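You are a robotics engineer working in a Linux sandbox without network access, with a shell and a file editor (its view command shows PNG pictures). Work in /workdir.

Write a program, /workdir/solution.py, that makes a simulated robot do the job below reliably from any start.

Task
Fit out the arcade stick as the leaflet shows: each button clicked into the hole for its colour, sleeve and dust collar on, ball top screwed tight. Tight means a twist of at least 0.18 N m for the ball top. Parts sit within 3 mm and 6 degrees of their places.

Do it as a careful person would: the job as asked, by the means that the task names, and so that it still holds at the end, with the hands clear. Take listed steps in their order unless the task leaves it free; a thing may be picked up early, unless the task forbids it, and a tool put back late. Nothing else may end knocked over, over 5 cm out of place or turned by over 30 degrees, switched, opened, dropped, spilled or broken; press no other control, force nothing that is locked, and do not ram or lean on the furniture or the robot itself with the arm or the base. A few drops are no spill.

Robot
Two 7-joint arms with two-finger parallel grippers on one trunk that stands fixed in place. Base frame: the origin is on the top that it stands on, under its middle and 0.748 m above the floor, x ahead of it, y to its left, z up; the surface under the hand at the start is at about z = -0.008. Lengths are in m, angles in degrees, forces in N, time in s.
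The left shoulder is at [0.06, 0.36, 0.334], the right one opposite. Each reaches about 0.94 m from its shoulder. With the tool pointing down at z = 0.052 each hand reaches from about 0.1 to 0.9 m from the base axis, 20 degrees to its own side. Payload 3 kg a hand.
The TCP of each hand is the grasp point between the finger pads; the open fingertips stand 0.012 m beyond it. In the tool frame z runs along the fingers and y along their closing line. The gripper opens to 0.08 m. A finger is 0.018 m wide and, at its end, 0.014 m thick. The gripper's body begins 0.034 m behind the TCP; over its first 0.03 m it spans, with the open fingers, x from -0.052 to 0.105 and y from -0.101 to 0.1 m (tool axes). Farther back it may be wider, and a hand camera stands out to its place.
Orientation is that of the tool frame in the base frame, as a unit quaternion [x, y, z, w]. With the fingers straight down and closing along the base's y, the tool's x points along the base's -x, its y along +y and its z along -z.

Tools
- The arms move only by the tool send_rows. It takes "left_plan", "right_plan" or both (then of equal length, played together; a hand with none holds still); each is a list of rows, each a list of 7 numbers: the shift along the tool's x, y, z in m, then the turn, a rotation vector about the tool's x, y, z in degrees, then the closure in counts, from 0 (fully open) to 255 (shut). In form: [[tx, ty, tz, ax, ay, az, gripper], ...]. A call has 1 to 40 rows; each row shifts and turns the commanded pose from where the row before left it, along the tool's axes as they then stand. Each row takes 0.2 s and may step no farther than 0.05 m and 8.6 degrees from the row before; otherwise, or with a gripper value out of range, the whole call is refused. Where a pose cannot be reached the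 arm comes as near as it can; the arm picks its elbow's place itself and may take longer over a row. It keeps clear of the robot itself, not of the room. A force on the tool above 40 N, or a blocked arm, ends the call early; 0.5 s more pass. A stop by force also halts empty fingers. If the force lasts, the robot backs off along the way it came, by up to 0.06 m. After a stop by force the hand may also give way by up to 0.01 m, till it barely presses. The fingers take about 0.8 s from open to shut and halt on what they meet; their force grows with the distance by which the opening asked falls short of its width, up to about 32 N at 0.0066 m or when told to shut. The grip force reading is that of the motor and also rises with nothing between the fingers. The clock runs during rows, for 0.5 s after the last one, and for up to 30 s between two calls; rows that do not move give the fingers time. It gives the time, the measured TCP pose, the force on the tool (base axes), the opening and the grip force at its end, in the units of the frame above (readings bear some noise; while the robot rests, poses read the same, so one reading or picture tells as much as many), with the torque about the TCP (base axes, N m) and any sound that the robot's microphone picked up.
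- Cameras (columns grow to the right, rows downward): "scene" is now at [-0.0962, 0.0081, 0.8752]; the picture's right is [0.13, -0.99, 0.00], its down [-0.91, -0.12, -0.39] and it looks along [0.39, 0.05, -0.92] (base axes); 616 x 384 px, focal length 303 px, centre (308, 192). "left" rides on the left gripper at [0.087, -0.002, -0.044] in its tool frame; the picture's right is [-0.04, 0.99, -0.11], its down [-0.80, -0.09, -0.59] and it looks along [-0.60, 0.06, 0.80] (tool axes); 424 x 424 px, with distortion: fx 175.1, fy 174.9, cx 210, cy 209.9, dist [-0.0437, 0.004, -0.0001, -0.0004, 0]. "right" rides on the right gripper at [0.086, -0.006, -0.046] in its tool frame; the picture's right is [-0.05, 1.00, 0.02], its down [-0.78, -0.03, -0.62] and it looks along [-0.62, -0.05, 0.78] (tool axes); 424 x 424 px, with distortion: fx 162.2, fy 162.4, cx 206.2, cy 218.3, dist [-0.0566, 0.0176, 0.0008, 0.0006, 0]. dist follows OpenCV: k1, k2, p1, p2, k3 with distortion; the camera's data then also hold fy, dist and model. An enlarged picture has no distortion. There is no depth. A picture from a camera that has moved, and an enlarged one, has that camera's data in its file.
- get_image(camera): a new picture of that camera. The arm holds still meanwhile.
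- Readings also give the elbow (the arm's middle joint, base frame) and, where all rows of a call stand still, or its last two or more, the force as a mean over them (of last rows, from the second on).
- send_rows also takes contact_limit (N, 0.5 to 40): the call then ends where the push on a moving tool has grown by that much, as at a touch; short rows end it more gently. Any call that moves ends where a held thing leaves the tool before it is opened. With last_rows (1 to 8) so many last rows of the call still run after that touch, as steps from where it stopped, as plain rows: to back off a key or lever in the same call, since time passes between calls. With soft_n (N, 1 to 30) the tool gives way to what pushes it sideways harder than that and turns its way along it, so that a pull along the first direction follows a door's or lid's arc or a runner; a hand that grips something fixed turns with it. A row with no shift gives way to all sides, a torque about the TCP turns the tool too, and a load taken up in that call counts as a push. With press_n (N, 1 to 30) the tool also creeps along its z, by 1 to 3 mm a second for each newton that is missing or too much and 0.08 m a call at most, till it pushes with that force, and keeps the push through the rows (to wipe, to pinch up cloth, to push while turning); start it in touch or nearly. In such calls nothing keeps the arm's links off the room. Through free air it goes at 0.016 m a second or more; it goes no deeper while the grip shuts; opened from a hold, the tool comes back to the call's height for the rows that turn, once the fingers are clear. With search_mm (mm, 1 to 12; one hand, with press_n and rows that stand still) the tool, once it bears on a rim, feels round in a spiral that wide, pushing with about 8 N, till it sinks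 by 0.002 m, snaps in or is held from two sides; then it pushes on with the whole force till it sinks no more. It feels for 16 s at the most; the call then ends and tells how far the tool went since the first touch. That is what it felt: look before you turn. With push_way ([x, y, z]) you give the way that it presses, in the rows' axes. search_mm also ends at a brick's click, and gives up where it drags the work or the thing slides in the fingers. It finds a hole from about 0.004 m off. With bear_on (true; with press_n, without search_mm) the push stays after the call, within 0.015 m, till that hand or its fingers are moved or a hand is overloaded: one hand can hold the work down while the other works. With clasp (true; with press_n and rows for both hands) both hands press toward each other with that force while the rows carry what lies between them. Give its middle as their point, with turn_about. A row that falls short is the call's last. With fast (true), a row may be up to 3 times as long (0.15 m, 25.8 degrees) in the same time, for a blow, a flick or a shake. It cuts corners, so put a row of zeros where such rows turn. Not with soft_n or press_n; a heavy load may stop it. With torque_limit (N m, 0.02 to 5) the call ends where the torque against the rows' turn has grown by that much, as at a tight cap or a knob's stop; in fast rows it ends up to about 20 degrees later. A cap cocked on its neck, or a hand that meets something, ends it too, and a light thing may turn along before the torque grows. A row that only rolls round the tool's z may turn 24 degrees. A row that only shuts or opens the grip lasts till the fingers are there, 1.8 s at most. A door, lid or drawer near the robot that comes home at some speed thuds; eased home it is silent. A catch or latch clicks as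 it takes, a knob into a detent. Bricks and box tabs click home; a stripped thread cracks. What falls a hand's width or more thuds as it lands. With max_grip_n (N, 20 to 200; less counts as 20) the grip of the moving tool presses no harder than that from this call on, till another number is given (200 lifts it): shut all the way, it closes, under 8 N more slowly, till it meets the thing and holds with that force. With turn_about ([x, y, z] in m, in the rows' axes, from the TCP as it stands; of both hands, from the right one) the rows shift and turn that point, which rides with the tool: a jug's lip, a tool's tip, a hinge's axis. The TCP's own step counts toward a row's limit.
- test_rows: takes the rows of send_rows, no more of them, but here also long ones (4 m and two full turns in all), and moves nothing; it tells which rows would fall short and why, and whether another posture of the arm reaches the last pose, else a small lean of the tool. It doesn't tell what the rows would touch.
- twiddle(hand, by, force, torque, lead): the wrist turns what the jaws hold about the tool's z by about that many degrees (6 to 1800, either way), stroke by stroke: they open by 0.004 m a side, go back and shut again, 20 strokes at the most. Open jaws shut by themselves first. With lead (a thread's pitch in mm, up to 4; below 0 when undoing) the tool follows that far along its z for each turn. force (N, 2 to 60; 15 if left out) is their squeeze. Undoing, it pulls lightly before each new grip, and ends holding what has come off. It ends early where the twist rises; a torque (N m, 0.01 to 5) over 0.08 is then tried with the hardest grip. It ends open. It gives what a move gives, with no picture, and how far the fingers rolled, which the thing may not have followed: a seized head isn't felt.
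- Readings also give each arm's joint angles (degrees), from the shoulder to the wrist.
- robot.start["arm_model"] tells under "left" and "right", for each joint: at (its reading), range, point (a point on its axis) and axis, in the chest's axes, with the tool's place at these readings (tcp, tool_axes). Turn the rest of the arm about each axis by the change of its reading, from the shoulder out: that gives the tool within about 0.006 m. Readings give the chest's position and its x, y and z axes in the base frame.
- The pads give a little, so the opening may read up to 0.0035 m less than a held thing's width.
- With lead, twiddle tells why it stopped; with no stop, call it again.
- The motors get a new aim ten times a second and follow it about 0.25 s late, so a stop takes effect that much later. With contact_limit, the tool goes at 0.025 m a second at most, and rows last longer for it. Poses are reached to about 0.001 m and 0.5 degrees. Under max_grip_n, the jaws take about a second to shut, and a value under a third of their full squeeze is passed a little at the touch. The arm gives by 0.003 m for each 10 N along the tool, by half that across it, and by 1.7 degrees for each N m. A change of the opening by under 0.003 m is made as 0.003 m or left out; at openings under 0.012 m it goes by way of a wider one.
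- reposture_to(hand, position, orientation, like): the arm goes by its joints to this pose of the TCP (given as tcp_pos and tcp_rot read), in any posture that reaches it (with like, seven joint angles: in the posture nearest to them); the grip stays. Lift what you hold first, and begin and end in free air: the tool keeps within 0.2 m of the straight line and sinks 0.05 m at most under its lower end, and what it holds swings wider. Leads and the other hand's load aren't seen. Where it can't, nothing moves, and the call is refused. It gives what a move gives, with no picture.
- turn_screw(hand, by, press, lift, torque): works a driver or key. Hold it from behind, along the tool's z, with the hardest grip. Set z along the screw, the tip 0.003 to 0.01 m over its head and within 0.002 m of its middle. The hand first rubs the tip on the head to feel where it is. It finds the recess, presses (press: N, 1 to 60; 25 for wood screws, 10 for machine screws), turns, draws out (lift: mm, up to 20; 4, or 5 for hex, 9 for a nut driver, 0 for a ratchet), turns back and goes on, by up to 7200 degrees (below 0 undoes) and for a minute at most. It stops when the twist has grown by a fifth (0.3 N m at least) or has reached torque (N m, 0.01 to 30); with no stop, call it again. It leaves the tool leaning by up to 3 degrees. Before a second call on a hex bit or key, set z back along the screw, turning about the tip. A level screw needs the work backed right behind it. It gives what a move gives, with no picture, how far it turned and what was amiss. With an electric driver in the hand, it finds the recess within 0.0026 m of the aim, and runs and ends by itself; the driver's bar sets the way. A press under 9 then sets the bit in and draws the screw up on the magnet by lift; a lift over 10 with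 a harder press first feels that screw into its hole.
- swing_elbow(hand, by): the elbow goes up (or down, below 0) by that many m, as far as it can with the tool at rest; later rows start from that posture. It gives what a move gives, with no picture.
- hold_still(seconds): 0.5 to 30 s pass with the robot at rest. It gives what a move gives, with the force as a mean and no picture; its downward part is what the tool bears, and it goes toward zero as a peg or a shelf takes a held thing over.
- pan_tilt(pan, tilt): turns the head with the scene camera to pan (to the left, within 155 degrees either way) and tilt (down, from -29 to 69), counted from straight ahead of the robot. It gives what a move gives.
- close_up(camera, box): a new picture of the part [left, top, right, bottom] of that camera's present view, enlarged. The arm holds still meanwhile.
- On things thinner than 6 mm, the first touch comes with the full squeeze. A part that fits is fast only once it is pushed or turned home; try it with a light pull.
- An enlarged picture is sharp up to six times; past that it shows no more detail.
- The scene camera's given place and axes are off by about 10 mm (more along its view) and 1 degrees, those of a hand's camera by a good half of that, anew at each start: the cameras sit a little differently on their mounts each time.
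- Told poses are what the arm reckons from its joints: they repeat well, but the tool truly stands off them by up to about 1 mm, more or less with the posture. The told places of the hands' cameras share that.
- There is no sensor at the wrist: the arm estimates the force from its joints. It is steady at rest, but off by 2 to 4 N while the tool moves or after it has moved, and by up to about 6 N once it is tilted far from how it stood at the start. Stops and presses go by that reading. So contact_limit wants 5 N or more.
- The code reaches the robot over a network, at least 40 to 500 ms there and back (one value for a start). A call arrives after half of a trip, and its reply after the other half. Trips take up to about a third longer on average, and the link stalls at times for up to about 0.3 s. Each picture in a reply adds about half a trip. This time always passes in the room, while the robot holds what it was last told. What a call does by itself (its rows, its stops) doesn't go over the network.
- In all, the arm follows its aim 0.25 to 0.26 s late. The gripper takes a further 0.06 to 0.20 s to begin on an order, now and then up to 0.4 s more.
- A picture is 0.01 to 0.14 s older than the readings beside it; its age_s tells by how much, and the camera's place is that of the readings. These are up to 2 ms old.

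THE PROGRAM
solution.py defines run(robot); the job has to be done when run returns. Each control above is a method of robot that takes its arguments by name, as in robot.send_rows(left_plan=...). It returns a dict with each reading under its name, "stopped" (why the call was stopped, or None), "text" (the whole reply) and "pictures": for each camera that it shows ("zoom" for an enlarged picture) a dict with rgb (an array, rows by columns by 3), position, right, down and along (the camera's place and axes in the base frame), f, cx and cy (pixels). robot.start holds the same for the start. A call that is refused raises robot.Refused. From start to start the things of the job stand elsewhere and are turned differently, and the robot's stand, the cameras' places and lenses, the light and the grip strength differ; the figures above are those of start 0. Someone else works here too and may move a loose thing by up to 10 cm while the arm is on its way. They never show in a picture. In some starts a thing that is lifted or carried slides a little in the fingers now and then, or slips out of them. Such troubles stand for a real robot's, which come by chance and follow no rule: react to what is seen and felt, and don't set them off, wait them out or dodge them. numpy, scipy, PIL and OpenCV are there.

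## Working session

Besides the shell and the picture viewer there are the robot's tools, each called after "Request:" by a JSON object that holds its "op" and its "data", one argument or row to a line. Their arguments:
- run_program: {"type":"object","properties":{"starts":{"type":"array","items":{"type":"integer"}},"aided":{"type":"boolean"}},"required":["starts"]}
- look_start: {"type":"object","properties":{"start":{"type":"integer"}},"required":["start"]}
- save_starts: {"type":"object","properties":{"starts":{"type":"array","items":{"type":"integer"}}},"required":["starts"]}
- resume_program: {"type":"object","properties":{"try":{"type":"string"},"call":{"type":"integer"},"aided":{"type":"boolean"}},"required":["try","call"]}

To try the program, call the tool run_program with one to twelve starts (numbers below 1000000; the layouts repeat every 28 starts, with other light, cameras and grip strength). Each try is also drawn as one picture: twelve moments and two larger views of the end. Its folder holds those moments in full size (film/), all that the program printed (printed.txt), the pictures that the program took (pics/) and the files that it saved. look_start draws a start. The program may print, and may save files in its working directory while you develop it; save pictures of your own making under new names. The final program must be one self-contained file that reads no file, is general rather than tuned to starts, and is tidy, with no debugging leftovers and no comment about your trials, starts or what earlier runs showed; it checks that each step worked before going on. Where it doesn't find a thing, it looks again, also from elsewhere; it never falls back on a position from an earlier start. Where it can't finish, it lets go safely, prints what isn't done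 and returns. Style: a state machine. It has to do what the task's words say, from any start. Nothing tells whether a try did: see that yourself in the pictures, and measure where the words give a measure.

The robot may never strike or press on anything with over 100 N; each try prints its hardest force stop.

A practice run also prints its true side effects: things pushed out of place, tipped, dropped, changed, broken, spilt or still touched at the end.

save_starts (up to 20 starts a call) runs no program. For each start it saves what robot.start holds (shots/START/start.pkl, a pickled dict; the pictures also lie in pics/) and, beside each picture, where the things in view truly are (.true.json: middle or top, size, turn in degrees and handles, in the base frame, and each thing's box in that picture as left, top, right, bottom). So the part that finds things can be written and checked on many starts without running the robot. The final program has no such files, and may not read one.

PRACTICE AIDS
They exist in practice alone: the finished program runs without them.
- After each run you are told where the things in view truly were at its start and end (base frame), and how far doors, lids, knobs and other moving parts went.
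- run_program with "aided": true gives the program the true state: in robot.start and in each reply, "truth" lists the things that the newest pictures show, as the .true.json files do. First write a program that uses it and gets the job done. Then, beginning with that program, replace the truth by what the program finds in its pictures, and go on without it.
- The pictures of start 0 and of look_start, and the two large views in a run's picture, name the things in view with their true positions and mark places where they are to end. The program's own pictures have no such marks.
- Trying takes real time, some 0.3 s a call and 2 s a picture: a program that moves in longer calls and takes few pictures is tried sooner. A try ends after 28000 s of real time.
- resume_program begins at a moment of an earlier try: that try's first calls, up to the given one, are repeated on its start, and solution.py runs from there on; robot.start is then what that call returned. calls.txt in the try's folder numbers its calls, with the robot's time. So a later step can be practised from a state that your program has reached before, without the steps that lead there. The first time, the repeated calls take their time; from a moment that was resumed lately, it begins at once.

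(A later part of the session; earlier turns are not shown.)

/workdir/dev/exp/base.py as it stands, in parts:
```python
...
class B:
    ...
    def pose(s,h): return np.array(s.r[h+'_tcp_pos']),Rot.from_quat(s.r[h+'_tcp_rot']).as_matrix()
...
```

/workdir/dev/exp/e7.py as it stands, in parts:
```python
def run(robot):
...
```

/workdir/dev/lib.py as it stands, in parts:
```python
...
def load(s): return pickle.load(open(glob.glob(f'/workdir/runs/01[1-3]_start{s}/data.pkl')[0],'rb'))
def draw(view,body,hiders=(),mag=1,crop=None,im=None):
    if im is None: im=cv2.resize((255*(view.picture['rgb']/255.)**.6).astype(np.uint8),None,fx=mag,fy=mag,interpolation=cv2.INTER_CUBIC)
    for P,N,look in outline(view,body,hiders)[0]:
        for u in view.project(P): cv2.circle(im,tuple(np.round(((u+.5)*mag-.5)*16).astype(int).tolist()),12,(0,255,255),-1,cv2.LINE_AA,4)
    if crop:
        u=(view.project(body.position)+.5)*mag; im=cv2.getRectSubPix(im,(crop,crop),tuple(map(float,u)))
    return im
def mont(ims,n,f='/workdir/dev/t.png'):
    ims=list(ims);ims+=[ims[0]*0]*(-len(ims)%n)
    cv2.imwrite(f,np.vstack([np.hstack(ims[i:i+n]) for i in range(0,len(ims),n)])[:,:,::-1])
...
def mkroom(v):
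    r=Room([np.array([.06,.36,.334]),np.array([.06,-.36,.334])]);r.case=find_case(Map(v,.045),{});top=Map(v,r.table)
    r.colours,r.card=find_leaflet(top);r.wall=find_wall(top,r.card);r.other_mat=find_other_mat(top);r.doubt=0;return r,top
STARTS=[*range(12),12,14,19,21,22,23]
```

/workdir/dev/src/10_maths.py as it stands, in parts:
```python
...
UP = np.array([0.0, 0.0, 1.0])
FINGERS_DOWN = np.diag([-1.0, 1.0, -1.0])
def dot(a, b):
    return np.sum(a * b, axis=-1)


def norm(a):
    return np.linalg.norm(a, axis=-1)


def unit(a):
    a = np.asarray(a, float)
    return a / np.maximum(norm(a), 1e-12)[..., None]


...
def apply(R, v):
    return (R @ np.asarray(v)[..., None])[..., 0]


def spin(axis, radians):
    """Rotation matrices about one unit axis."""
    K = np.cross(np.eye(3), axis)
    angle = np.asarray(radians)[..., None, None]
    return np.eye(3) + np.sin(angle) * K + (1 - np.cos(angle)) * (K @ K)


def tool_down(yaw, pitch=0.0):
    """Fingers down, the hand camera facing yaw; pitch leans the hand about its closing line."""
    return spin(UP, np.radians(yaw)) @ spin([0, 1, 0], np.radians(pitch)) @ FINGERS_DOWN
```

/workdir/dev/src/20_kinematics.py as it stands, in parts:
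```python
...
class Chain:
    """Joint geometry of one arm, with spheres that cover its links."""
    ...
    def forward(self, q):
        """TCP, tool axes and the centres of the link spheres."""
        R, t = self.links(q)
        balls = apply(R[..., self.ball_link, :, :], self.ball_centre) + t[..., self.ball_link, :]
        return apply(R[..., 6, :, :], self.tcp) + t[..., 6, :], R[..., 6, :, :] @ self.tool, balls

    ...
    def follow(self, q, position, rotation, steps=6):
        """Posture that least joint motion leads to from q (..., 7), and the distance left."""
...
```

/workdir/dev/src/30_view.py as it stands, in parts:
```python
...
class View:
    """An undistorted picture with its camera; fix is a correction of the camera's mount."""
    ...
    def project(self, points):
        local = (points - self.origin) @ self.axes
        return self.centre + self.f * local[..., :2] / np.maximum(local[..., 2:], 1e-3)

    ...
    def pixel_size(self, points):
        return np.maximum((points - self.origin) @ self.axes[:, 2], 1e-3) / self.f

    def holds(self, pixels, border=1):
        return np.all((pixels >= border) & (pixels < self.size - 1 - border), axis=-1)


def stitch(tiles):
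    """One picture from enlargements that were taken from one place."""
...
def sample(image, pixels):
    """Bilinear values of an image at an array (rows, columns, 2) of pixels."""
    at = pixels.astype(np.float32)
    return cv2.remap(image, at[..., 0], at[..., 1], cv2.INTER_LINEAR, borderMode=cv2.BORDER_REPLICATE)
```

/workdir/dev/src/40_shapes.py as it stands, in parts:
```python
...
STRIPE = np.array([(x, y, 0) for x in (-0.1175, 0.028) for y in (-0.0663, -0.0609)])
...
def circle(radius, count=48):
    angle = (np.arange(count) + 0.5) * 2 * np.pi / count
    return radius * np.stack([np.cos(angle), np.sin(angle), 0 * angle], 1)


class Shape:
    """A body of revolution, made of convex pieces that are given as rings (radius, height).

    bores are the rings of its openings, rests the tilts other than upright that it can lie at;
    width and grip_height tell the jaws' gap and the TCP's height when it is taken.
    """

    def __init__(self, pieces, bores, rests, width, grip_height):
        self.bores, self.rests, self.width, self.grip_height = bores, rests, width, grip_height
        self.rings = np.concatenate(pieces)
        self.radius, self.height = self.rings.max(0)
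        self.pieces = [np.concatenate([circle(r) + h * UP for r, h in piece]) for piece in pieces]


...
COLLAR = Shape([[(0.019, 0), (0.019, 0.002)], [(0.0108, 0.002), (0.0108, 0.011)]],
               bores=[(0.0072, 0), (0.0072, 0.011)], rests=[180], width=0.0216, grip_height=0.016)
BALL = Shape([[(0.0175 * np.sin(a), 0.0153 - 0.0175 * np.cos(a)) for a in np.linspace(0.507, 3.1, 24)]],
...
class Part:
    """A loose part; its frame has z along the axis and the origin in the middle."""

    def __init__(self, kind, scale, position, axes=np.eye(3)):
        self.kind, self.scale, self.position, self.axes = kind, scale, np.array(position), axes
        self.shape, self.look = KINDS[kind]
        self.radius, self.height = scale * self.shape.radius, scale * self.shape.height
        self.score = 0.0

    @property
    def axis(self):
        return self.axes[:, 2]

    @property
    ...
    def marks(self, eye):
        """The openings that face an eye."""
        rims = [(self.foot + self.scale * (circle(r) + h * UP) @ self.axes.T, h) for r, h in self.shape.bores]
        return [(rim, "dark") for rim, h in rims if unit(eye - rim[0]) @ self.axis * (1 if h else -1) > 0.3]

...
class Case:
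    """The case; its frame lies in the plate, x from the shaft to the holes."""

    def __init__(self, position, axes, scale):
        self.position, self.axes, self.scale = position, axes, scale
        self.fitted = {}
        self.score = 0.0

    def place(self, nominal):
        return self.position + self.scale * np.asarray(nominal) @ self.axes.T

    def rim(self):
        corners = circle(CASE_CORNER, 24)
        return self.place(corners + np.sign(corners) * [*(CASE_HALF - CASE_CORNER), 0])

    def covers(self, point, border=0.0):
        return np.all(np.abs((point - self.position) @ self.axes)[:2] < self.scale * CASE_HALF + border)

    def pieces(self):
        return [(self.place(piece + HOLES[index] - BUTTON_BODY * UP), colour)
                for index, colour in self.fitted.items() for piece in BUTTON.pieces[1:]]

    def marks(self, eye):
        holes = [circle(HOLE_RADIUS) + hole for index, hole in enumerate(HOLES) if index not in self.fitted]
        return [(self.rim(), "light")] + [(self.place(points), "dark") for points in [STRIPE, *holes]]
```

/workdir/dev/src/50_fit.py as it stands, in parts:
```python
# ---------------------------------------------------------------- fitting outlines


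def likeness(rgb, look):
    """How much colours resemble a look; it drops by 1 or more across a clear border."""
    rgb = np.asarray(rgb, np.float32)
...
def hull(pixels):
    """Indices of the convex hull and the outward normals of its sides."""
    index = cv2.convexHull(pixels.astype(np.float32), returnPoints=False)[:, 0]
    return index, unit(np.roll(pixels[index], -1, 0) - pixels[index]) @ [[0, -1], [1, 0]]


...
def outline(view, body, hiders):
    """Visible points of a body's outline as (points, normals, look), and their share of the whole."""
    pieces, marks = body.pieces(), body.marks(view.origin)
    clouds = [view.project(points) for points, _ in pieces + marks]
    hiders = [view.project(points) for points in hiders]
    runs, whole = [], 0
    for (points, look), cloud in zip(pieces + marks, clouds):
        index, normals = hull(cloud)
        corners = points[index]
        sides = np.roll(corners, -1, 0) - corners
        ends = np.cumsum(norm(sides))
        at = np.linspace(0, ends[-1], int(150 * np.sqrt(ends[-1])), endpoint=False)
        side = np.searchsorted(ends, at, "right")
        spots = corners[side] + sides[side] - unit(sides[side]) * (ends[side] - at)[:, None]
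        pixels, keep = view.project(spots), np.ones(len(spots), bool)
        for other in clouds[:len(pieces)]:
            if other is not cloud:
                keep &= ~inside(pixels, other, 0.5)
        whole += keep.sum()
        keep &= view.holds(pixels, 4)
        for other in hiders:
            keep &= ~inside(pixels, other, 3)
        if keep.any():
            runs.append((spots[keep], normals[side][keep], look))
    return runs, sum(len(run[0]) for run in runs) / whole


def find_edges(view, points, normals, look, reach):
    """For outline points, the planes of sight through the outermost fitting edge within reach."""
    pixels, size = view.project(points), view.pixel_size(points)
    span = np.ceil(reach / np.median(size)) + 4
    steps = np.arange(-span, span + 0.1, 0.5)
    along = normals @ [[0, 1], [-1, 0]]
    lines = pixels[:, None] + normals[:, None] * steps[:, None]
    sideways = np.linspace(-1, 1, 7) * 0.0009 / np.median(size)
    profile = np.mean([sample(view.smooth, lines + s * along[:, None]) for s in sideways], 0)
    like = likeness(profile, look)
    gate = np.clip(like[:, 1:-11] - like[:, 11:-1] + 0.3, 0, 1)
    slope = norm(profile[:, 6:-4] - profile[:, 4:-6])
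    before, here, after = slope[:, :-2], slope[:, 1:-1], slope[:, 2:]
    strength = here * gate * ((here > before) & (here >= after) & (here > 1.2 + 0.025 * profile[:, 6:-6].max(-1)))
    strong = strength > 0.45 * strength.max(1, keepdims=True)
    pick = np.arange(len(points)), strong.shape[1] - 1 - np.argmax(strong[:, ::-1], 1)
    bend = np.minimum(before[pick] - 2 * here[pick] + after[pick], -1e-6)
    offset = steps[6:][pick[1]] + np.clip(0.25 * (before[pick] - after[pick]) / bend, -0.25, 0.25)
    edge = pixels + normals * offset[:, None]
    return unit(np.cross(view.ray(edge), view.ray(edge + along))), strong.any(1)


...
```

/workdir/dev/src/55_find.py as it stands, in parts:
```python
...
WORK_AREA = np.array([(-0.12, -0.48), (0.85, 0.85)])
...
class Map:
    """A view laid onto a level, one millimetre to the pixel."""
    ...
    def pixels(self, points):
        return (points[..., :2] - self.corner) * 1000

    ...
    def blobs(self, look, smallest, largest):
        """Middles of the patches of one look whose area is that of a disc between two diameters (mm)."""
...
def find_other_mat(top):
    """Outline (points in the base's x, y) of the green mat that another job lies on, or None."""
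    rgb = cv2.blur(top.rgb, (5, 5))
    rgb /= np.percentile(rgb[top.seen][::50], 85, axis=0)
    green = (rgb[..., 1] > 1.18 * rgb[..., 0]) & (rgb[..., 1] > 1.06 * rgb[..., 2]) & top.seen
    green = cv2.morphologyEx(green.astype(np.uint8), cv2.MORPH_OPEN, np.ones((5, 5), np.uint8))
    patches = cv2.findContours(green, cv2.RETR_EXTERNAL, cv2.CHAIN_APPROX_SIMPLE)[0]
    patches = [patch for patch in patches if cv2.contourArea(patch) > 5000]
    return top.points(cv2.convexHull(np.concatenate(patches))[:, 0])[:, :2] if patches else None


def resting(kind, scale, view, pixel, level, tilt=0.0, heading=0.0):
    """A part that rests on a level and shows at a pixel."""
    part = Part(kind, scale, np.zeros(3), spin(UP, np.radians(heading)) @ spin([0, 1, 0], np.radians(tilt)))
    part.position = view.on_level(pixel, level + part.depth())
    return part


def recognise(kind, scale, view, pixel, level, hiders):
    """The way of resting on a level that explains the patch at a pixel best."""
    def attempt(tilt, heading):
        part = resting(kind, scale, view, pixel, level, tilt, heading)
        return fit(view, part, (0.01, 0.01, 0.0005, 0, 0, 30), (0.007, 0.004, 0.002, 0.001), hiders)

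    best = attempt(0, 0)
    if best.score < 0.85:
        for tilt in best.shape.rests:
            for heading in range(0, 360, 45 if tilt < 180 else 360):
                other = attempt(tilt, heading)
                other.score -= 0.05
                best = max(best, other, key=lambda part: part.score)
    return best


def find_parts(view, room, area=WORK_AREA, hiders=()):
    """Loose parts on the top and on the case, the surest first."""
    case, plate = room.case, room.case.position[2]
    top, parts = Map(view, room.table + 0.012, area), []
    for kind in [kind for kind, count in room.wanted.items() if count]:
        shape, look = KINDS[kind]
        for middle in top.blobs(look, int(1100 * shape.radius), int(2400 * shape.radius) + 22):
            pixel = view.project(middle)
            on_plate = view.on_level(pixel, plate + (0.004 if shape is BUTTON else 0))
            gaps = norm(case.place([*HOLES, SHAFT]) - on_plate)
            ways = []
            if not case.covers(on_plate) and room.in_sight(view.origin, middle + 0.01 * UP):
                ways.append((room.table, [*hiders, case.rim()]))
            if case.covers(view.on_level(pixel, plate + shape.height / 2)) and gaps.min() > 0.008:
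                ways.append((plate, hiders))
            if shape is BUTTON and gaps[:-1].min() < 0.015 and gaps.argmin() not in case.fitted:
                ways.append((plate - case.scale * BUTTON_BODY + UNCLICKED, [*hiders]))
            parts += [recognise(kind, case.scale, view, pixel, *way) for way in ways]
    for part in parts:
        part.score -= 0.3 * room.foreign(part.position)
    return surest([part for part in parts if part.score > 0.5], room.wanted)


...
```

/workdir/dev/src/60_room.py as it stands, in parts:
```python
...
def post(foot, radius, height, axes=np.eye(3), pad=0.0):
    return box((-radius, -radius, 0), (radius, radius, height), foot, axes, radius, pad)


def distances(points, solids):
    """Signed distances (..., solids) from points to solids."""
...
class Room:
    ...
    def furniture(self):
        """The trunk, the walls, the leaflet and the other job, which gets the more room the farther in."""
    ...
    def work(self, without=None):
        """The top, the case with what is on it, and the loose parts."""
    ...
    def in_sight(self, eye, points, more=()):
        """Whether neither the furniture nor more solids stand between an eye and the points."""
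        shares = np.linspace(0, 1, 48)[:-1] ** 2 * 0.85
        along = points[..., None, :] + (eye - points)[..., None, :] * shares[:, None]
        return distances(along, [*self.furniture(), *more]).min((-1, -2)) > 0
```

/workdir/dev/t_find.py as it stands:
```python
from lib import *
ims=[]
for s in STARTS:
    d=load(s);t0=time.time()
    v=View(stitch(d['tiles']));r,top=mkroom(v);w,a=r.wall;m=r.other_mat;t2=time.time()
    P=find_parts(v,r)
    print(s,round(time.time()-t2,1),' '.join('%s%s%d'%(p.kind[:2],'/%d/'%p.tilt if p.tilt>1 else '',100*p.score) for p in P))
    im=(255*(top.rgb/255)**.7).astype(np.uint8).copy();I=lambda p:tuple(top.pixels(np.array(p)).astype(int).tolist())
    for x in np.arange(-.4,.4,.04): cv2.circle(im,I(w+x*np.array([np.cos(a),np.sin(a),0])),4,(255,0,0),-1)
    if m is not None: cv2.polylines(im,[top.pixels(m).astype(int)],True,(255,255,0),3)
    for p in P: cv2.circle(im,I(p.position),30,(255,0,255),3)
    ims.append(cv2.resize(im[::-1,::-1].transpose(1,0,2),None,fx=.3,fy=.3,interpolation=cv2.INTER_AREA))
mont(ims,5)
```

View /workdir/dev/t.png

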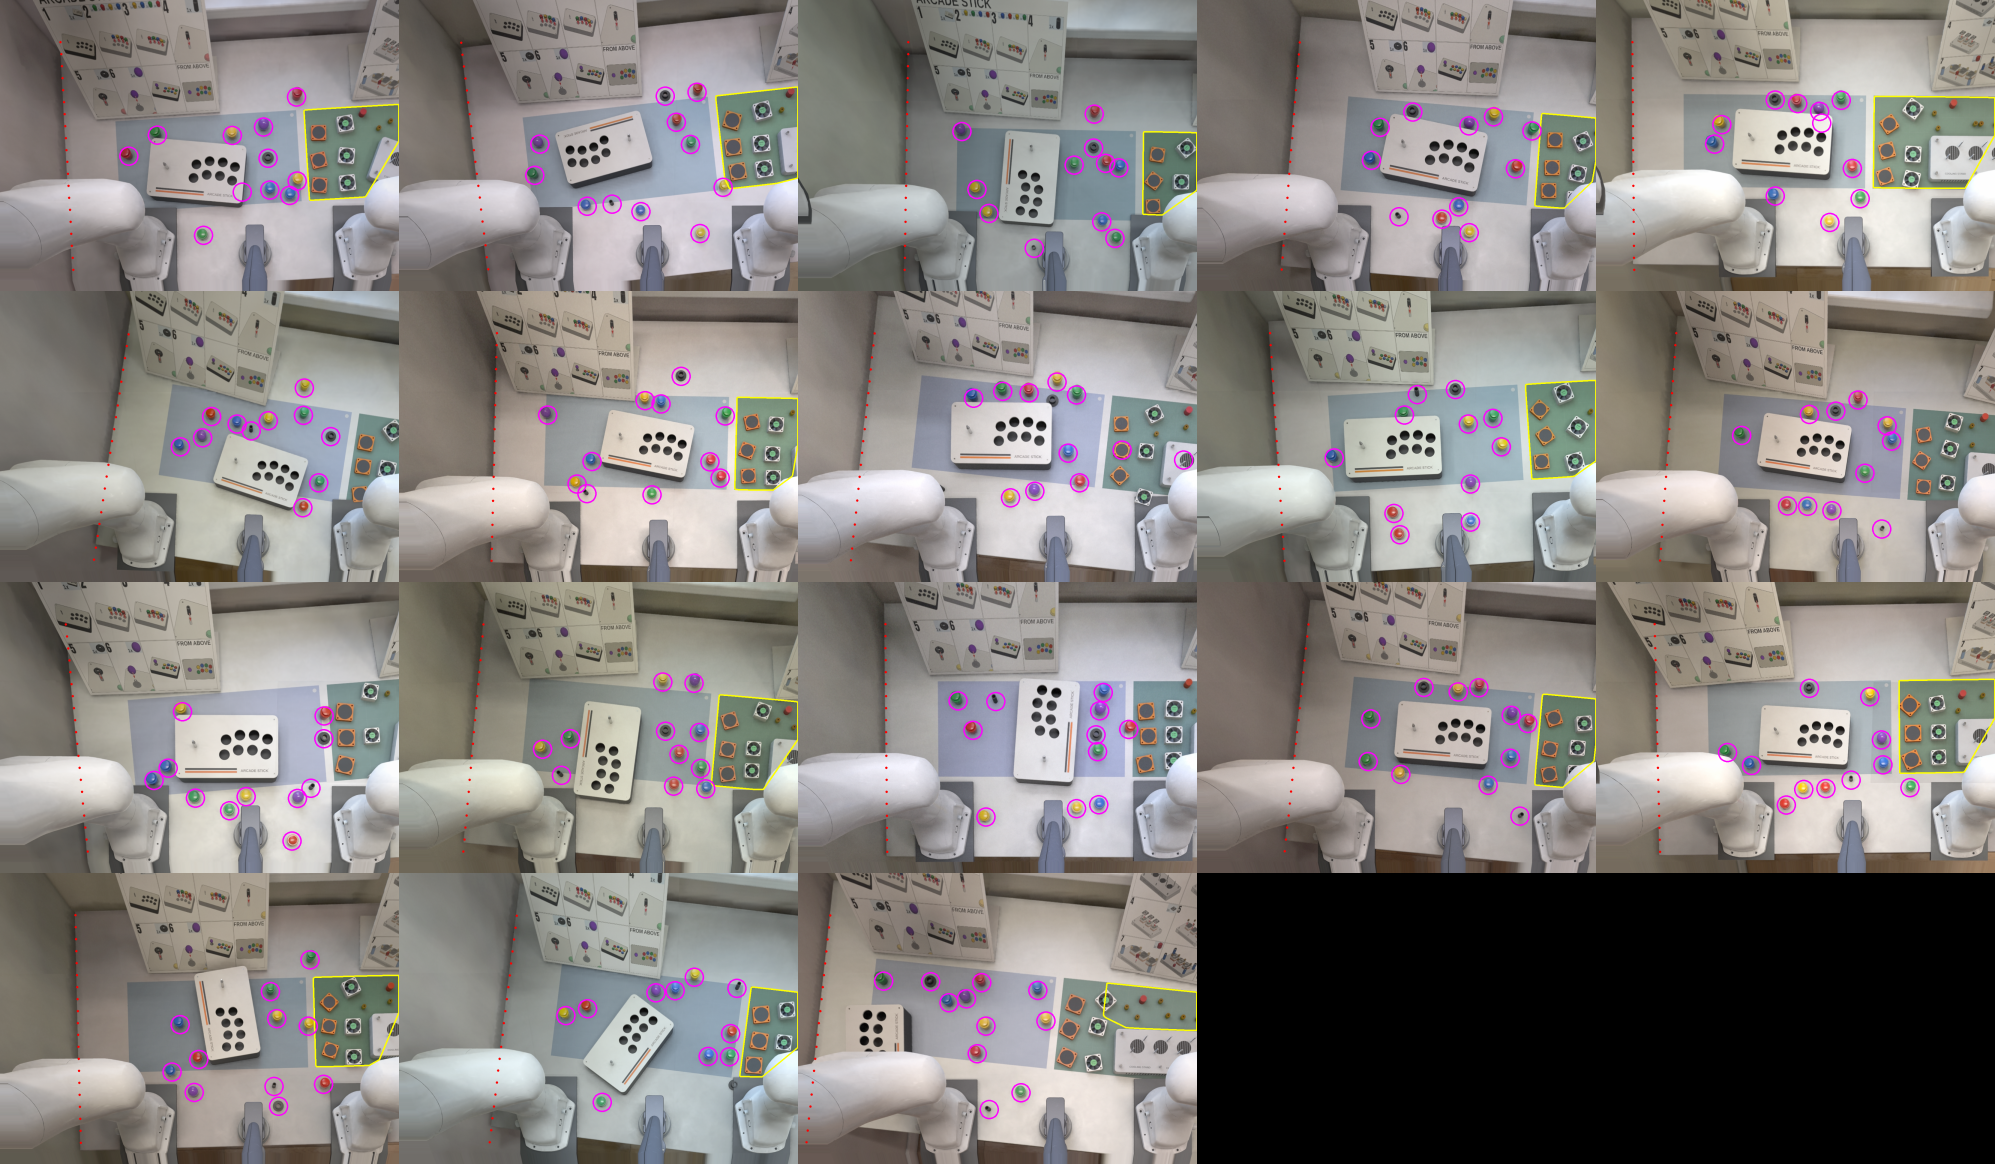

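```bash
cd /workdir/dev; python - <<'E'
p='/workdir/dev/src/55_find.py';s=open(p).read()
s=s.replace('''(rgb[..., 1] > 1.18 * rgb[..., 0]) & (rgb[..., 1] > 1.06 * rgb[..., 2])''','''(rgb @ (-1.15, 1, 0) > 0) & (rgb @ (-0.2, 1.2, -1) > 0)''')
open(p,'w').write(s)
p='/workdir/dev/src/50_fit.py';s=open(p).read()
s=s.replace("    for (points, look), cloud in zip(pieces + marks, clouds):","    for number, ((points, look), cloud) in enumerate(zip(pieces + marks, clouds)):").replace("if other is not cloud:","if number < len(pieces) and other is not cloud:")
open(p,'w').write(s)
E
python t_find.py 2>&1 | tail -20;  cat > t2.py <<'E'
from lib import *
ims=[]
for s in STARTS:
    d=load(s);v=View(stitch(d['tiles']));r,top=mkroom(v)
    print(s,r.other_mat is not None and np.round([*r.other_mat.max(0),r.other_mat[:,0].min()],2),end=' | ')
    if s not in (0,5,7,21,22): continue
    P=find_parts(v,r)
    P=[p for p in P if p.tilt>1 or (p.kind=='sleeve' and p.score<.8)]
    if s==22:
        m=Map(v,r.table+.012).blobs('dark',20,67);m=m[norm(m-[.14,-.265,0]).argmin()];print(m,r.in_sight(v.origin,m+.01*UP))
        P.append(recognise('collar',r.case.scale,v,v.project(m),r.table,[]))
    for p in P:
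        im=draw(v,p,mag=3.5,crop=260);cv2.putText(im,'%d %.2f'%(s,p.score),(2,16),0,.6,(255,255,255),1);ims.append(im)
mont(ims,6)
E
python t2.py
```

```text
0 3.7 gr90 re85 co84 ye83 ba82 bl82 gr81 ye80 re80 bl76 sl/90/60
1 3.2 re93 ye91 bl91 ba90 gr90 re90 gr89 co87 ye82 bl78 sl76
2 3.5 ba98 ye93 co92 bl89 ye88 bl85 re84 re82 gr75 gr70 sl63
3 3.3 ye91 ye91 re89 ba85 bl85 co84 gr83 gr83 re83 bl82 sl72
4 4.0 ba93 co91 ye86 gr85 re83 bl83 re82 bl78 ye77 gr71 sl/90/54
5 3.6 ba96 bl90 bl90 sl89 gr88 co87 re86 ye/83/83 ye82 gr80 re75
6 4.1 co95 bl90 gr90 re87 bl85 re83 ye82 ba79 ye79 sl76 gr75
7 4.6 gr91 bl90 ye90 co89 gr89 ba89 bl86 re85 ye85 re74 sl/90/69
8 3.2 bl97 ba94 co94 ye92 gr92 ye90 re89 bl87 gr85 re82 sl72
9 4.1 ba94 co92 re91 ye90 bl88 ye84 gr83 re79 sl78 bl78 gr77
10 3.3 re100 ye89 ye88 gr88 co86 ba83 re82 bl81 sl78 gr78 bl77
11 3.7 ye94 bl94 co94 ye90 ba87 gr85 re82 bl81 gr80 sl77 re77
12 4.2 ye90 re89 gr87 bl87 gr86 sl86 re85 co85 ye83 ba82 bl80
14 3.5 ye97 bl96 ba94 ye94 re90 bl89 co88 re86 gr85 gr76 sl75
19 3.5 ba96 ye96 ye95 re91 bl90 gr86 bl85 co85 re80 sl/90/79 gr75
21 3.4 ba98 ye93 re91 bl90 ye90 gr86 re85 gr/83/80 co79 bl/83/75 sl71
22 3.3 bl100 bl100 ye98 ba94 ye88 sl86 re86 re84 gr81 gr78
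23 3.5 ye94 ba91 gr90 bl90 co90 ye90 bl85 re85 gr80 sl75 re74
0 [ 0.5  -0.16  0.18] | 1 [ 0.56 -0.21  0.22] | 2 [ 0.41 -0.3   0.13] | 3 [ 0.47 -0.28  0.16] | 4 [ 0.53 -0.07  0.22] | 5 [ 0.44 -0.31  0.15] | 6 [ 0.5  -0.27  0.18] | 7 [ 0.5  -0.17  0.17] | 8 [ 0.55 -0.24  0.22] | 9 [ 0.46 -0.19  0.15] | 10 [ 0.52 -0.24  0.19] | 11 [ 0.47 -0.19  0.16] | 12 [ 0.52 -0.27  0.2 ] | 14 [ 0.48 -0.28  0.16] | 19 [ 0.52 -0.16  0.21] | 21 [ 0.51 -0.2   0.2 ] | 22 [ 0.47 -0.29  0.17] | [ 0.1396 -0.2599  0.0058] True
23 [ 0.5  -0.01  0.18] | 
```

View /workdir/dev/t.png

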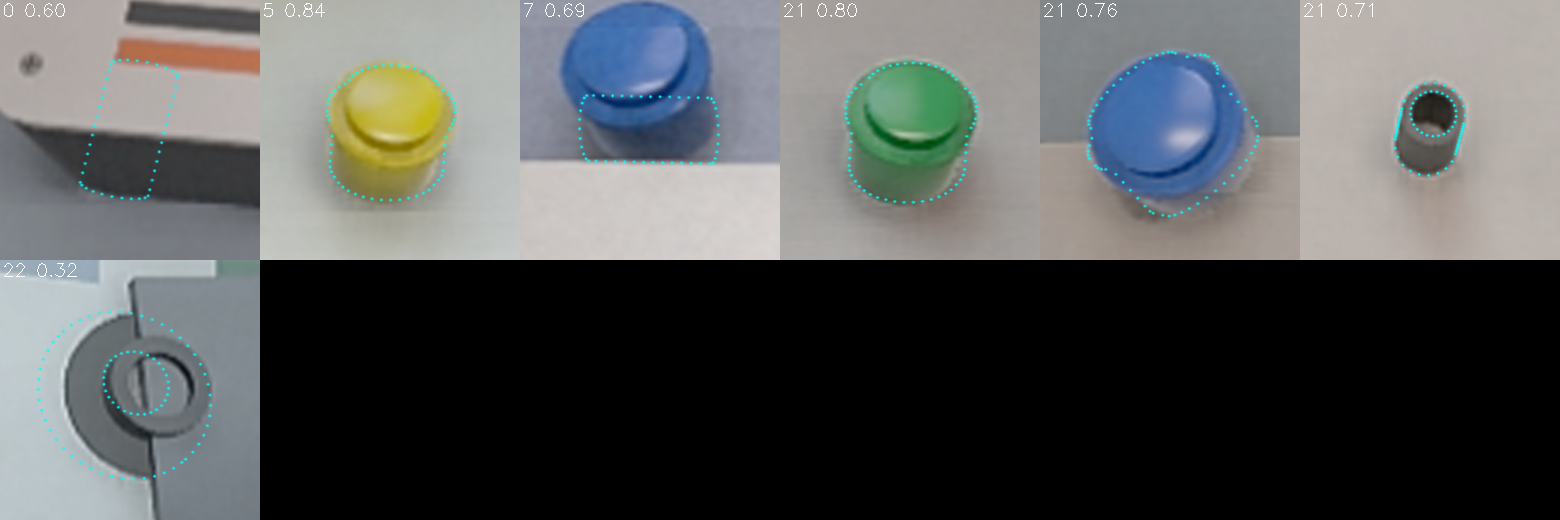

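```bash
cd /workdir/dev; python - <<'E'
p='/workdir/dev/src/50_fit.py';s=open(p).read()
a=s.index('def find_edges')
s=s[:a]+'''def edge_peaks(view, points, normals, look, steps):
    """Along each normal, the strength of every edge that suits the look, and its offset in pixels."""
    steps = np.arange(steps[0] - 3, steps[-1] + 3.1, 0.5)
    lines = view.project(points)[:, None] + normals[:, None] * steps[:, None]
    along = normals[:, None] @ QUARTER_TURN * 0.0009 / np.median(view.pixel_size(points))
    profile = np.mean([sample(view.smooth, lines + s * along) for s in np.linspace(-1, 1, 7)], 0)
    slope = norm(profile[:, 6:-4] - profile[:, 4:-6])
    before, here, after = slope[:, :-2], slope[:, 1:-1], slope[:, 2:]
    strength = here * ((here > before) & (here >= after) & (here > 1.2 + 0.025 * profile[:, 6:-6].max(-1)))
    if look != "rim":
        like = likeness(profile, look)
        strength *= np.clip(like[:, 1:-11] - like[:, 11:-1] + 0.3, 0, 1)
    strength /= strength.max(1, keepdims=True) + 1e-6
    if look == "hole":
        strength = (strength > 0.45) * (np.cumsum(strength[:, ::-1] > 0.45, 1)[:, ::-1] == 1) * 1.0
    bend = np.minimum(before - 2 * here + after, -1e-6)
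    return strength, steps[6:-6] + np.clip(0.25 * (before - after) / bend, -0.25, 0.25)


def best_shift(strength, normals, span, blur):
    """The shift in the picture that lays the most of an outline on edges."""
    support = cv2.dilate(np.sqrt(strength), np.ones((1, 2 * int(blur) + 1), np.uint8))
    support = cv2.GaussianBlur(support, (0, 1), blur)
    grid = np.linspace(-span, span, 2 * int(span / blur) + 1)
    shifts = np.stack(np.meshgrid(grid, grid), -1).reshape(-1, 2)
    shifts = shifts[norm(shifts) <= span]
    votes = np.take_along_axis(support, np.rint(2 * (normals @ shifts.T + span)).astype(int), 1).mean(0)
    return shifts[np.argmax(votes - 0.03 * norm(shifts) / span)]


def fit(view, body, slack, reaches, hiders=(), frame=np.eye(3)):
    """A copy of the body moved onto its outline in the view, scored by the share of it that is matched.

    slack tells how far it may be off: three shifts (m) and three turns (degrees) in the frame's axes.
    """
    start, body = body, copy.copy(body)
    slack = np.array([*slack[:3], *np.radians(slack[3:])])
    moved = np.zeros(6)
    for reach in reaches:
        runs, share = outline(view, body, hiders)
        if share < 0.15:
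            body.score = 0.0
            break
        points, normals = (np.concatenate([run[i] for run in runs]) for i in (0, 1))
        size = view.pixel_size(points)
        noise, span = 0.00015 + 0.5 * size, np.ceil(reach / np.median(size)) + 1
        strength, offsets = map(np.concatenate, zip(*[edge_peaks(view, *run, (-span, span)) for run in runs]))
        expected = normals @ best_shift(strength, normals, span, max(1.0, np.median(noise / size)))
        nearness = np.exp(-2 * ((offsets - expected[:, None]) / min(span, 0.003 / np.median(size))) ** 2)
        pick = np.arange(len(points)), np.argmax(strength * nearness, 1)
        edge, found = view.project(points) + normals * offsets[pick][:, None], strength[pick] > 0
        planes = unit(np.cross(view.ray(edge), view.ray(edge + normals @ QUARTER_TURN)))
        gap = dot(planes, points - view.origin)
        J = np.hstack([planes @ frame, np.cross(points - body.position, planes) @ frame]) * slack
        miss = (offsets[pick] - expected) * size
        for width in np.geomspace(min(reach, 0.002), 0.0003, 5):
            weight = found / (1 + (miss / np.maximum(width, noise)) ** 2) ** 2 / (1.5 * noise) ** 2
            step = -np.linalg.solve(J.T * weight @ J + np.eye(6), J.T * weight @ gap + moved)
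            miss = gap + J @ step
        moved += step
        body.position = start.position + frame @ (moved * slack)[:3]
        body.axes = Rotation.from_rotvec(frame @ (moved * slack)[3:]).as_matrix() @ start.axes
        body.score = np.mean(found & (np.abs(miss) < 2 * noise)) * min(1.0, share / body.least_share)
    return body
'''
s=s.replace("@ [[0, -1], [1, 0]]","@ QUARTER_TURN").replace("fitting outlines\n\n","fitting outlines\n\nQUARTER_TURN = np.array([[0.0, -1.0], [1.0, 0.0]])\n\n")
open(p,'w').write(s)

p='/workdir/dev/src/40_shapes.py';s=open(p).read()
s=s.replace("bores are the rings of its openings,","rims are the sharp rings on its end faces,").replace("bores","rims")
s=s.replace("rims=[], rests=[83","rims=[(0.012, 0.0258)], rests=[83").replace("(0.0072, 0.011)]","(0.0072, 0.011), (0.0108, 0.011)]")
s=s.replace('"""The openings that face an eye."""','"""The rims that face an eye."""').replace('[(rim, "dark") for','[(rim, "rim") for')
s=s.replace('''        return [(self.rim(), "light")] + [(self.place(points), "dark") for points in [STRIPE, *holes]]''','''        return [(self.rim(), "light"), (self.place(STRIPE), "dark")] + [(self.place(hole), "hole") for hole in holes]''')
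s=s.replace('''origin in the middle."""

''','''origin in the middle."""

    least_share = 0.55

''').replace('''from the shaft to the holes."""

''','''from the shaft to the holes."""

    least_share = 0.2

''')
open(p,'w').write(s)

p='/workdir/dev/src/55_find.py';s=open(p).read()
a=s.index('def recognise');b=s.index('def find_parts')
s=s[:a]+'''def recognise(kind, scale, view, pixel, level, hiders):
    """The way of resting on a level that explains the patch at a pixel best."""
    def attempt(tilt, heading):
        part = resting(kind, scale, view, pixel, level, tilt, heading)
        part = fit(view, part, (0.01, 0.01, 0.0005, 0, 0, 30), (0.01, 0.003, 0.001), hiders)
        part.score -= 0.1 * (tilt > 0) + 0.5 * (not true_to_colour(view, part))
        return part

    found = [attempt(0, 0)]
    if found[0].score < 0.8:
        found += [attempt(tilt, heading) for tilt in found[0].shape.rests
                  for heading in range(0, 360, 45 if tilt < 180 else 360)]
    return max(found, key=lambda part: part.score)


def true_to_colour(view, part):
    """Whether a dark part's place shows no strong colour."""
    rgb = sample(view.smooth, view.project(part.position + circle(0.7 * part.radius))[None])[0]
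    return part.look != "dark" or np.median(np.ptp(rgb, axis=1) / (rgb.max(1) + 20)) < 0.3


'''+s[b:]
open(p,'w').write(s)
E
python t_find.py 2>&1 | tail -20
```

```text
0 3.3 gr88 ba87 re84 bl83 bl83 co83 gr82 re82 ye76 ye76 sl54
1 2.9 sl100 ye90 re89 bl88 co88 ba87 re86 bl86 ye82 gr80 gr78
2 3.2 ba100 sl97 re92 bl91 co88 gr87 ye85 ye85 bl81 gr79 re77
3 2.9 sl94 ye93 bl90 co89 re88 ba87 gr82 ye80 re80 bl79 gr78
4 3.6 ba95 re90 re86 ye86 bl85 ye83 co82 gr80 gr78 bl76 sl/90/53
5 3.3 ba94 sl94 co90 ye87 gr86 re84 ye83 bl82 gr80 bl77
6 3.6 co93 ba90 sl88 gr87 bl86 ye84 bl84 ye82 gr82 re80 re77
7 4.5 ye90 bl89 re89 ba89 co87 ye87 bl87 re86 gr82 gr81 sl63
8 3.1 re98 ba96 sl93 co87 re86 bl86 ye85 bl84 ye84 gr83 gr79
9 3.4 sl100 ba94 re89 bl88 gr87 re85 co85 ye83 bl83 ye82 gr81
10 2.8 ye96 co93 sl93 gr87 gr86 ba85 re83 re82 bl80 ye80 bl79
11 3.3 re94 sl94 re94 ye91 bl87 ye85 bl84 co83 ba82 gr78 gr76
12 3.7 sl93 co92 bl91 ba91 ye90 ye89 bl84 gr82 re81 re80 gr79
14 3.1 bl95 ba94 sl93 co92 ye92 bl89 re87 ye85 re85 gr85 gr83
19 3.2 sl97 ba92 re91 ye90 co90 re87 bl87 ye83 bl83 gr80 gr73
21 3.2 ba98 sl94 co89 ye88 ye87 gr85 re82 gr81 bl81 bl76 re76
22 3.0 ba98 gr93 sl91 bl90 ye89 bl86 gr85 ye83 re81 re78 co76
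23 3.4 sl97 co93 ba92 gr91 ye88 bl87 gr85 bl84 re83 ye80 re77
```

```bash
cd /workdir/dev; sed -i 's/if not case.covers(on_plate) and room/if not case.covers(on_plate, -0.012) and room/; s/if part.score > 0.5\], room.wanted/if part.score > 0.58], room.wanted/' src/55_find.py
cat > src/65_arm.py <<'E'
# ---------------------------------------------------------------- the robot

FULL_OPENING = 0.08
FINGERTIP = 0.012
FINGER_HALF_WIDTH = 0.009


class Setback(Exception):
    """A step didn't go as planned."""


def fill(low, high, radius):
    """Spheres (x, y, z, radius) that fill a box."""
    lines = [np.linspace(a + radius, b - radius, 1 + int(np.ceil((b - a - 2 * radius) / (1.6 * radius))))
             for a, b in zip(low, high)]
    return np.array([(*centre, radius) for centre in itertools.product(*lines)])


PALM = np.concatenate([fill((-0.032, -0.104, -0.062), (0.032, 0.104, -0.031), 0.0155),
                       fill((-0.032, -0.104, -0.105), (0.032, 0.104, -0.041), 0.032),
                       fill((-0.054, -0.022, -0.1), (-0.01, 0.022, -0.034), 0.022),
                       fill((0.025, -0.026, -0.085), (0.11, 0.026, -0.027), 0.016)])
FINGER = np.concatenate([fill((-0.009, 0, -0.008), (0.009, 0.014, FINGERTIP), 0.004),
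                         fill((-0.011, 0.003, -0.04), (0.011, 0.028, -0.008), 0.011)])


def hand_spheres(opening):
    """Spheres that cover the gripper and its camera, in the tool frame."""
    finger = FINGER + (0, opening / 2, 0, 0)
    return np.concatenate([PALM, finger, finger * (1, -1, 1, 1)])


class Rig:
    """The robot with its latest readings and its scene camera."""

    def __init__(self, robot):
        self.robot, self.readings = robot, robot.start
        self.arms = [Arm(self, "left"), Arm(self, "right")]
        self.scene_fix = np.zeros(6)

    def act(self, tool, **arguments):
        try:
            self.readings = getattr(self.robot, tool)(**arguments)
        except self.robot.Refused as refusal:
            raise Setback(f"{tool} was refused: {refusal}") from None
        return self.readings

    def close_up(self, camera, low, high):
        return self.robot.close_up(camera=camera, box=[float(v) for v in (*low, *high)])["pictures"]["zoom"]

    def overview(self, tiles=3):
        """A sharp view of the work area from the scene camera."""
        whole = View(self.robot.get_image(camera="scene")["pictures"]["scene"])
        (near, right), (far, left) = WORK_AREA
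        corners = whole.project(np.array([(near, 0, 0), (0.1, left, 0), (0.1, right, 0), (far + 0.1, 0, 0)]))
        low, high = np.maximum(corners.min(0), 1), np.minimum(corners.max(0), whole.size - 1)
        size = whole.size * np.max((high - low) / whole.size)
        low = np.clip((low + high - size) / 2, 0, whole.size - size)
        cells = [low + size * cell / tiles for cell in itertools.product(range(tiles), repeat=2)]
        return View(stitch([self.close_up("scene", cell - 1, cell + size / tiles + 1) for cell in cells]), self.scene_fix)


class Arm:
    """One arm with its gripper and camera; held is the part in its fingers, in the tool frame."""

    def __init__(self, rig, name):
        self.rig, self.name = rig, name
        self.chain = Chain(rig.readings, name)
        self.lens = rig.readings["pictures"][name]
        self.mount = {key: self.lens[key] @ self.rotation for key in ("right", "down", "along")}
        self.eye = (self.lens["position"] - self.position) @ self.rotation
        self.fix = np.zeros(6)
        self.asked_opening = FULL_OPENING
        self.held = None

    def reading(self, what):
        return np.array(self.rig.readings[f"{self.name}_{what}"])

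    @property
    def position(self):
        return self.reading("tcp_pos")

    @property
    def rotation(self):
        return Rotation.from_quat(self.reading("tcp_rot")).as_matrix()

    @property
    def joints(self):
        return self.reading("joint angles")

    @property
    def opening(self):
        return float(self.reading("opening"))

    def carried(self):
        return self.held.moved(self.position, self.rotation)

    def hold(self, part):
        self.held = part.moved(-self.position @ self.rotation, self.rotation.T)

    def camera_at(self, position, rotation):
        told = {key: rotation @ axis for key, axis in self.mount.items()}
        return View(dict(self.lens, position=position + rotation @ self.eye, **told), self.fix)

    def look(self, point, radius):
        """A close-up from the hand camera of what lies within a radius of a point."""
        whole = self.camera_at(self.position, self.rotation)
        pixels = whole.project(point + radius * np.concatenate([circle(1), [UP / 2, -UP / 2]]))
        low, high = np.clip([pixels.min(0), pixels.max(0)], 0, whole.size)
        size = whole.size * np.clip(np.max((high - low) / whole.size), 1 / 6, 0.95)
        low = np.clip((low + high - size) / 2, 0, whole.size - size)
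        return View(self.rig.close_up(self.name, low, low + size), self.fix)

    def fingers(self):
        """Corners of the blocks of the gripper that the hand camera can't see through."""
        gap, blocks = self.opening / 2, [((-0.03, 0.03), (-0.102, 0.102), (-0.04, -0.034))]
        for side in (-1, 1):
            blocks += [((-0.009, 0.009), (side * gap, side * (gap + 0.014)), (-0.007, FINGERTIP)),
                       ((-0.01, 0.01), (side * (gap + 0.009), side * (gap + 0.026)), (-0.034, -0.007))]
        return [self.position + np.array(list(itertools.product(*block))) @ self.rotation.T for block in blocks]

    def row(self, shift=(0, 0, 0), turn=(0, 0, 0)):
        return [*map(float, shift), *map(float, turn), float(255 * (1 - self.asked_opening / FULL_OPENING))]

    def rows(self, position, rotation, step):
        """Rows for a straight move from where the tool is."""
        shift = (position - self.position) @ self.rotation
        turn = Rotation.from_matrix(self.rotation.T @ rotation).as_rotvec(degrees=True)
        count = int(np.clip(np.ceil(max(norm(shift) / step, norm(turn) / 6)), 1, 40))
        return [self.row(Rotation.from_rotvec(-turn * i / count, degrees=True).apply(shift / count), turn / count)
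                for i in range(count)]

    def send(self, rows, **options):
        """Plays rows; returns why they were stopped, if they were."""
        return self.rig.act("send_rows", **{f"{self.name}_plan": rows}, **options)["stopped"]

    def can_reach(self, position, rotation):
        reply = self.rig.robot.test_rows(**{f"{self.name}_plan": self.rows(position, rotation, 0.02)})
        return "fall short" not in reply["text"]

    def move(self, position, rotation=None, step=0.02, within=0.003, **options):
        """Goes straight to a pose."""
        rotation = self.rotation if rotation is None else rotation
        for _ in range(3):
            stopped = self.send(self.rows(position, rotation, step), **options)
            if stopped:
                raise Setback(stopped)
            if norm(position - self.position) < within:
                return
        if norm(position - self.position) > 0.003:
            raise Setback("the arm fell short of its aim")

    def feel(self, position, rotation=None, step=0.0012):
        """Creeps towards a pose; returns whether a touch stopped it."""
        stopped = self.send(self.rows(position, self.rotation if rotation is None else rotation, step), contact_limit=6)
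        if stopped and "as was asked" not in stopped:
            raise Setback(stopped)
        return bool(stopped)

    def set_opening(self, opening):
        self.asked_opening = min(opening, FULL_OPENING)
        self.send([self.row()])

    def reposture(self, joints):
        position, rotation, _ = self.chain.forward(joints)
        reply = self.rig.act("reposture_to", hand=self.name, position=position.tolist(),
                             orientation=Rotation.from_matrix(rotation).as_quat().tolist(), like=joints.tolist())
        if reply["stopped"]:
            raise Setback(reply["stopped"])

    def parking(self):
        """The posture in which the arm is high up and out of the scene camera's way."""
        postures = self.chain.postures(np.array([0.45, 0.28 * self.chain.side, 0.55]), FINGERS_DOWN, 1.0)
        return postures[np.abs(postures[:, [2, 4]]).sum(1).argmin()]
E
cat > src/70_plan.py <<'E'
# ---------------------------------------------------------------- planning

Stance = namedtuple("Stance", "cost arm pitch rotation low high joints")
LEVERS = np.array([0.7, 0.7, 0.5, 0.5, 0.25, 0.25, 0.12])


def stance_cost(stance):
    return stance.cost


class Planner:
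    """Clear poses and ways for one arm among the solids of the room, as they stand now."""

    def __init__(self, arm, room, opening, without=None, other_joints=None):
        self.arm, self.chain, self.room = arm, arm.chain, room
        other = next(other for other in arm.rig.arms if other is not arm)
        position, rotation, centres = other.chain.forward(other.parking() if other_joints is None else other_joints)
        self.solids = room.furniture() + room.work(without)
        self.solids += [post(centre, 0, 0, pad=radius) for centre, radius in zip(centres, other.chain.ball_radius)]
        self.solids.append(box((-0.055, -0.105, -0.1), (0.11, 0.105, 0.015), position, rotation))
        self.hand = hand_spheres(opening)
        self.loaded = self.hand
        if arm.held:
            self.loaded = np.vstack([self.hand, [*arm.held.position, np.hypot(arm.held.radius, arm.held.height / 2)]])

    def hand_gaps(self, spheres, position, rotation):
        """Gaps (..., solids) between the hand and each solid."""
        centres = position[..., None, :] + spheres[:, :3] @ rotation.swapaxes(-1, -2)
        return (distances(centres, self.solids) - spheres[:, 3:]).min(-2)

    def arm_gap(self, joints):
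        """Least gap of the links to the solids, and of wrist and hand to the own upper arm."""
        position, rotation, centres = self.chain.forward(joints)
        link, radius = self.chain.ball_link, self.chain.ball_radius
        to_room = (distances(centres[:, link > 1], self.solids) - radius[link > 1, None]).min((1, 2))
        palm = position[:, None] + np.array([(0, -0.07, -0.065), (0, 0.07, -0.065), (0.075, 0, -0.055)]) @ rotation.swapaxes(1, 2)
        outer, reach = np.hstack([centres[:, link > 3], palm]), np.r_[radius[link > 3], [0.04] * 3]
        to_self = norm(outer[:, :, None] - centres[:, None, link < 3]) - reach[:, None] - radius[link < 3]
        return np.minimum(to_room, to_self.min((1, 2)))

    def strain(self, joints):
        """Cost of postures for nearness to joint ends and solids; infinite where too near."""
        margin, gap = self.chain.margin(joints), self.arm_gap(joints)
        cost = 2 * np.exp(-margin / 12).sum(1) + 4 * np.exp(-gap / 0.02) + np.maximum(joints[:, 3] - 155, 0) / 5
        cost += 0.4 * norm(joints[:, [2, 4]] / 90) ** 2
        return np.where((margin.min(1) > 3) & (gap > 0.008), cost, np.inf)

    def stance(self, pitch, rotation, low, high, cost=0.0):
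        """The best posture for going straight down from high to low and back, or None."""
        gaps = self.hand_gaps(self.hand, np.linspace(low, high, 6), rotation).min(0)
        if gaps.min() < 0.0015:
            return None
        lower = self.chain.postures(low, rotation, 6.0)
        strain = self.strain(lower) if len(lower) else np.empty(0)
        best = [index for index in np.argsort(strain)[:8] if np.isfinite(strain[index])]
        if not best:
            return None
        upper, miss = self.chain.follow(lower[best], high, rotation, 3)
        total = (strain[best] + self.strain(upper)) / 2 + (np.abs(upper - lower[best]).max(1) / 30) ** 4
        total += np.abs(upper - self.arm.joints) @ LEVERS / 300 + np.where(miss < 0.001, 0, np.inf)
        if not np.isfinite(total.min()):
            return None
        cost += total.min() + 3 * np.exp(-gaps / 0.006).sum()
        return Stance(cost, self.arm, pitch, rotation, low, high, upper[total.argmin()])

    def gap(self, joints):
        """Least gap (postures,) of the whole arm and of what it holds."""
        position, rotation, _ = self.chain.forward(joints)
        return np.minimum(self.arm_gap(joints), self.hand_gaps(self.loaded, position, rotation).min(-1))

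    def is_clear(self, joints):
        """Whether a run of postures keeps its distance, or at least what its ends have."""
        gap = self.gap(joints)
        from_start = np.linspace(0, 0.002 * len(gap), len(gap))
        return np.all(gap > np.minimum(0.012, np.minimum(gap[0] + from_start, gap[-1] + from_start[::-1]) - 0.004))

    def slide(self, joints, poses):
        """The postures along straight moves through poses, or None if the way isn't clear."""
        run = [joints]
        for position, rotation in poses:
            start, axes, _ = self.chain.forward(run[-1])
            turn = Rotation.from_matrix(axes.T @ rotation).as_rotvec()
            for share in np.linspace(0, 1, 2 + int(max(norm(position - start) / 0.012, norm(turn) / 0.1)))[1:]:
                joints, miss = self.chain.follow(run[-1], start + share * (position - start),
                                                 axes @ Rotation.from_rotvec(share * turn).as_matrix(), 1)
                if miss > 0.001 or self.chain.margin(joints).min() < 3 or np.abs(joints - run[-1]).max() > 10:
                    return None
                run.append(joints)
        return np.array(run) if self.is_clear(np.array(run)) else None

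    def route(self, start, goal):
        """Postures that lead clear from start to goal, each a short way from the one before."""
        def between(a, b, step):
            return np.linspace(a, b, 2 + int(np.radians(np.abs(b - a)) @ LEVERS / step))

        nodes = [start, goal, self.arm.parking()]
        for joints, rise in itertools.product((start, goal), (0.04, 0.12, 0.22)):
            position, rotation, _ = self.chain.forward(joints)
            nodes.append(self.chain.follow(joints, position + rise * UP, rotation)[0])
        dice = np.random.default_rng(0)
        mixes = dice.dirichlet(np.full(len(nodes), 0.25), 300) @ nodes
        extra = np.concatenate([nodes[2:], mixes + dice.normal(size=mixes.shape) * dice.uniform(0, 30, (300, 1))])
        extra = extra[self.chain.margin(extra).min(1) > 5]
        nodes = np.concatenate([nodes[:2], extra[self.gap(extra) > 0.025]])
        lengths = norm((nodes[:, None] - nodes) * LEVERS) + 10
        checked = set()
        for _ in range(300):
            _, previous = dijkstra(lengths, indices=1, return_predecessors=True)
            way = [0]
            while way[-1] > 1 or way[-1] == 0:
                way.append(previous[way[-1]])
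            if way[-1] != 1:
                break
            for a, b in zip(way, way[1:]):
                if (a, b) not in checked and not self.is_clear(between(nodes[a], nodes[b], 0.02)):
                    lengths[a, b] = lengths[b, a] = np.inf
                    lengths[max(a, b)] *= 1.1 if max(a, b) > 1 else 1
                    break
                checked.add((a, b))
            else:
                return [joints for a, b in zip(way, way[1:]) for joints in between(nodes[a], nodes[b], 1.0)[1:]]
        raise Setback("no clear way was found for the arm")

    def viewpoint(self, point, yaw, pitch, distance, slant):
        """A posture, as near as can be to the one asked, from which the hand camera sees a point.

        slant is the angle between the fingers and the line of sight.
        """
        changes = itertools.product(range(-150, 181, 30), (0, -15, 15, -30, -45), (0, 0.06, 0.14, 0.26, 0.4))
        for turn, lean, back in sorted(changes, key=lambda c: abs(c[0]) / 60 + abs(c[1]) / 10 + c[2] / 0.05):
            rotation = tool_down(yaw + turn, pitch + lean)
            eye = point - rotation @ spin([0, 1, 0], -np.radians(slant)) @ UP * (distance + back)
            position = eye - rotation @ self.arm.eye
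            if self.hand_gaps(self.hand, position, rotation).min() > 0.015 and self.room.in_sight(eye, point, self.room.work()[1:2]):
                stance = self.stance(0, rotation, position, position)
                if stance and stance.cost < 5:
                    return stance.joints
        return None
E
```

```text
(no output)
```

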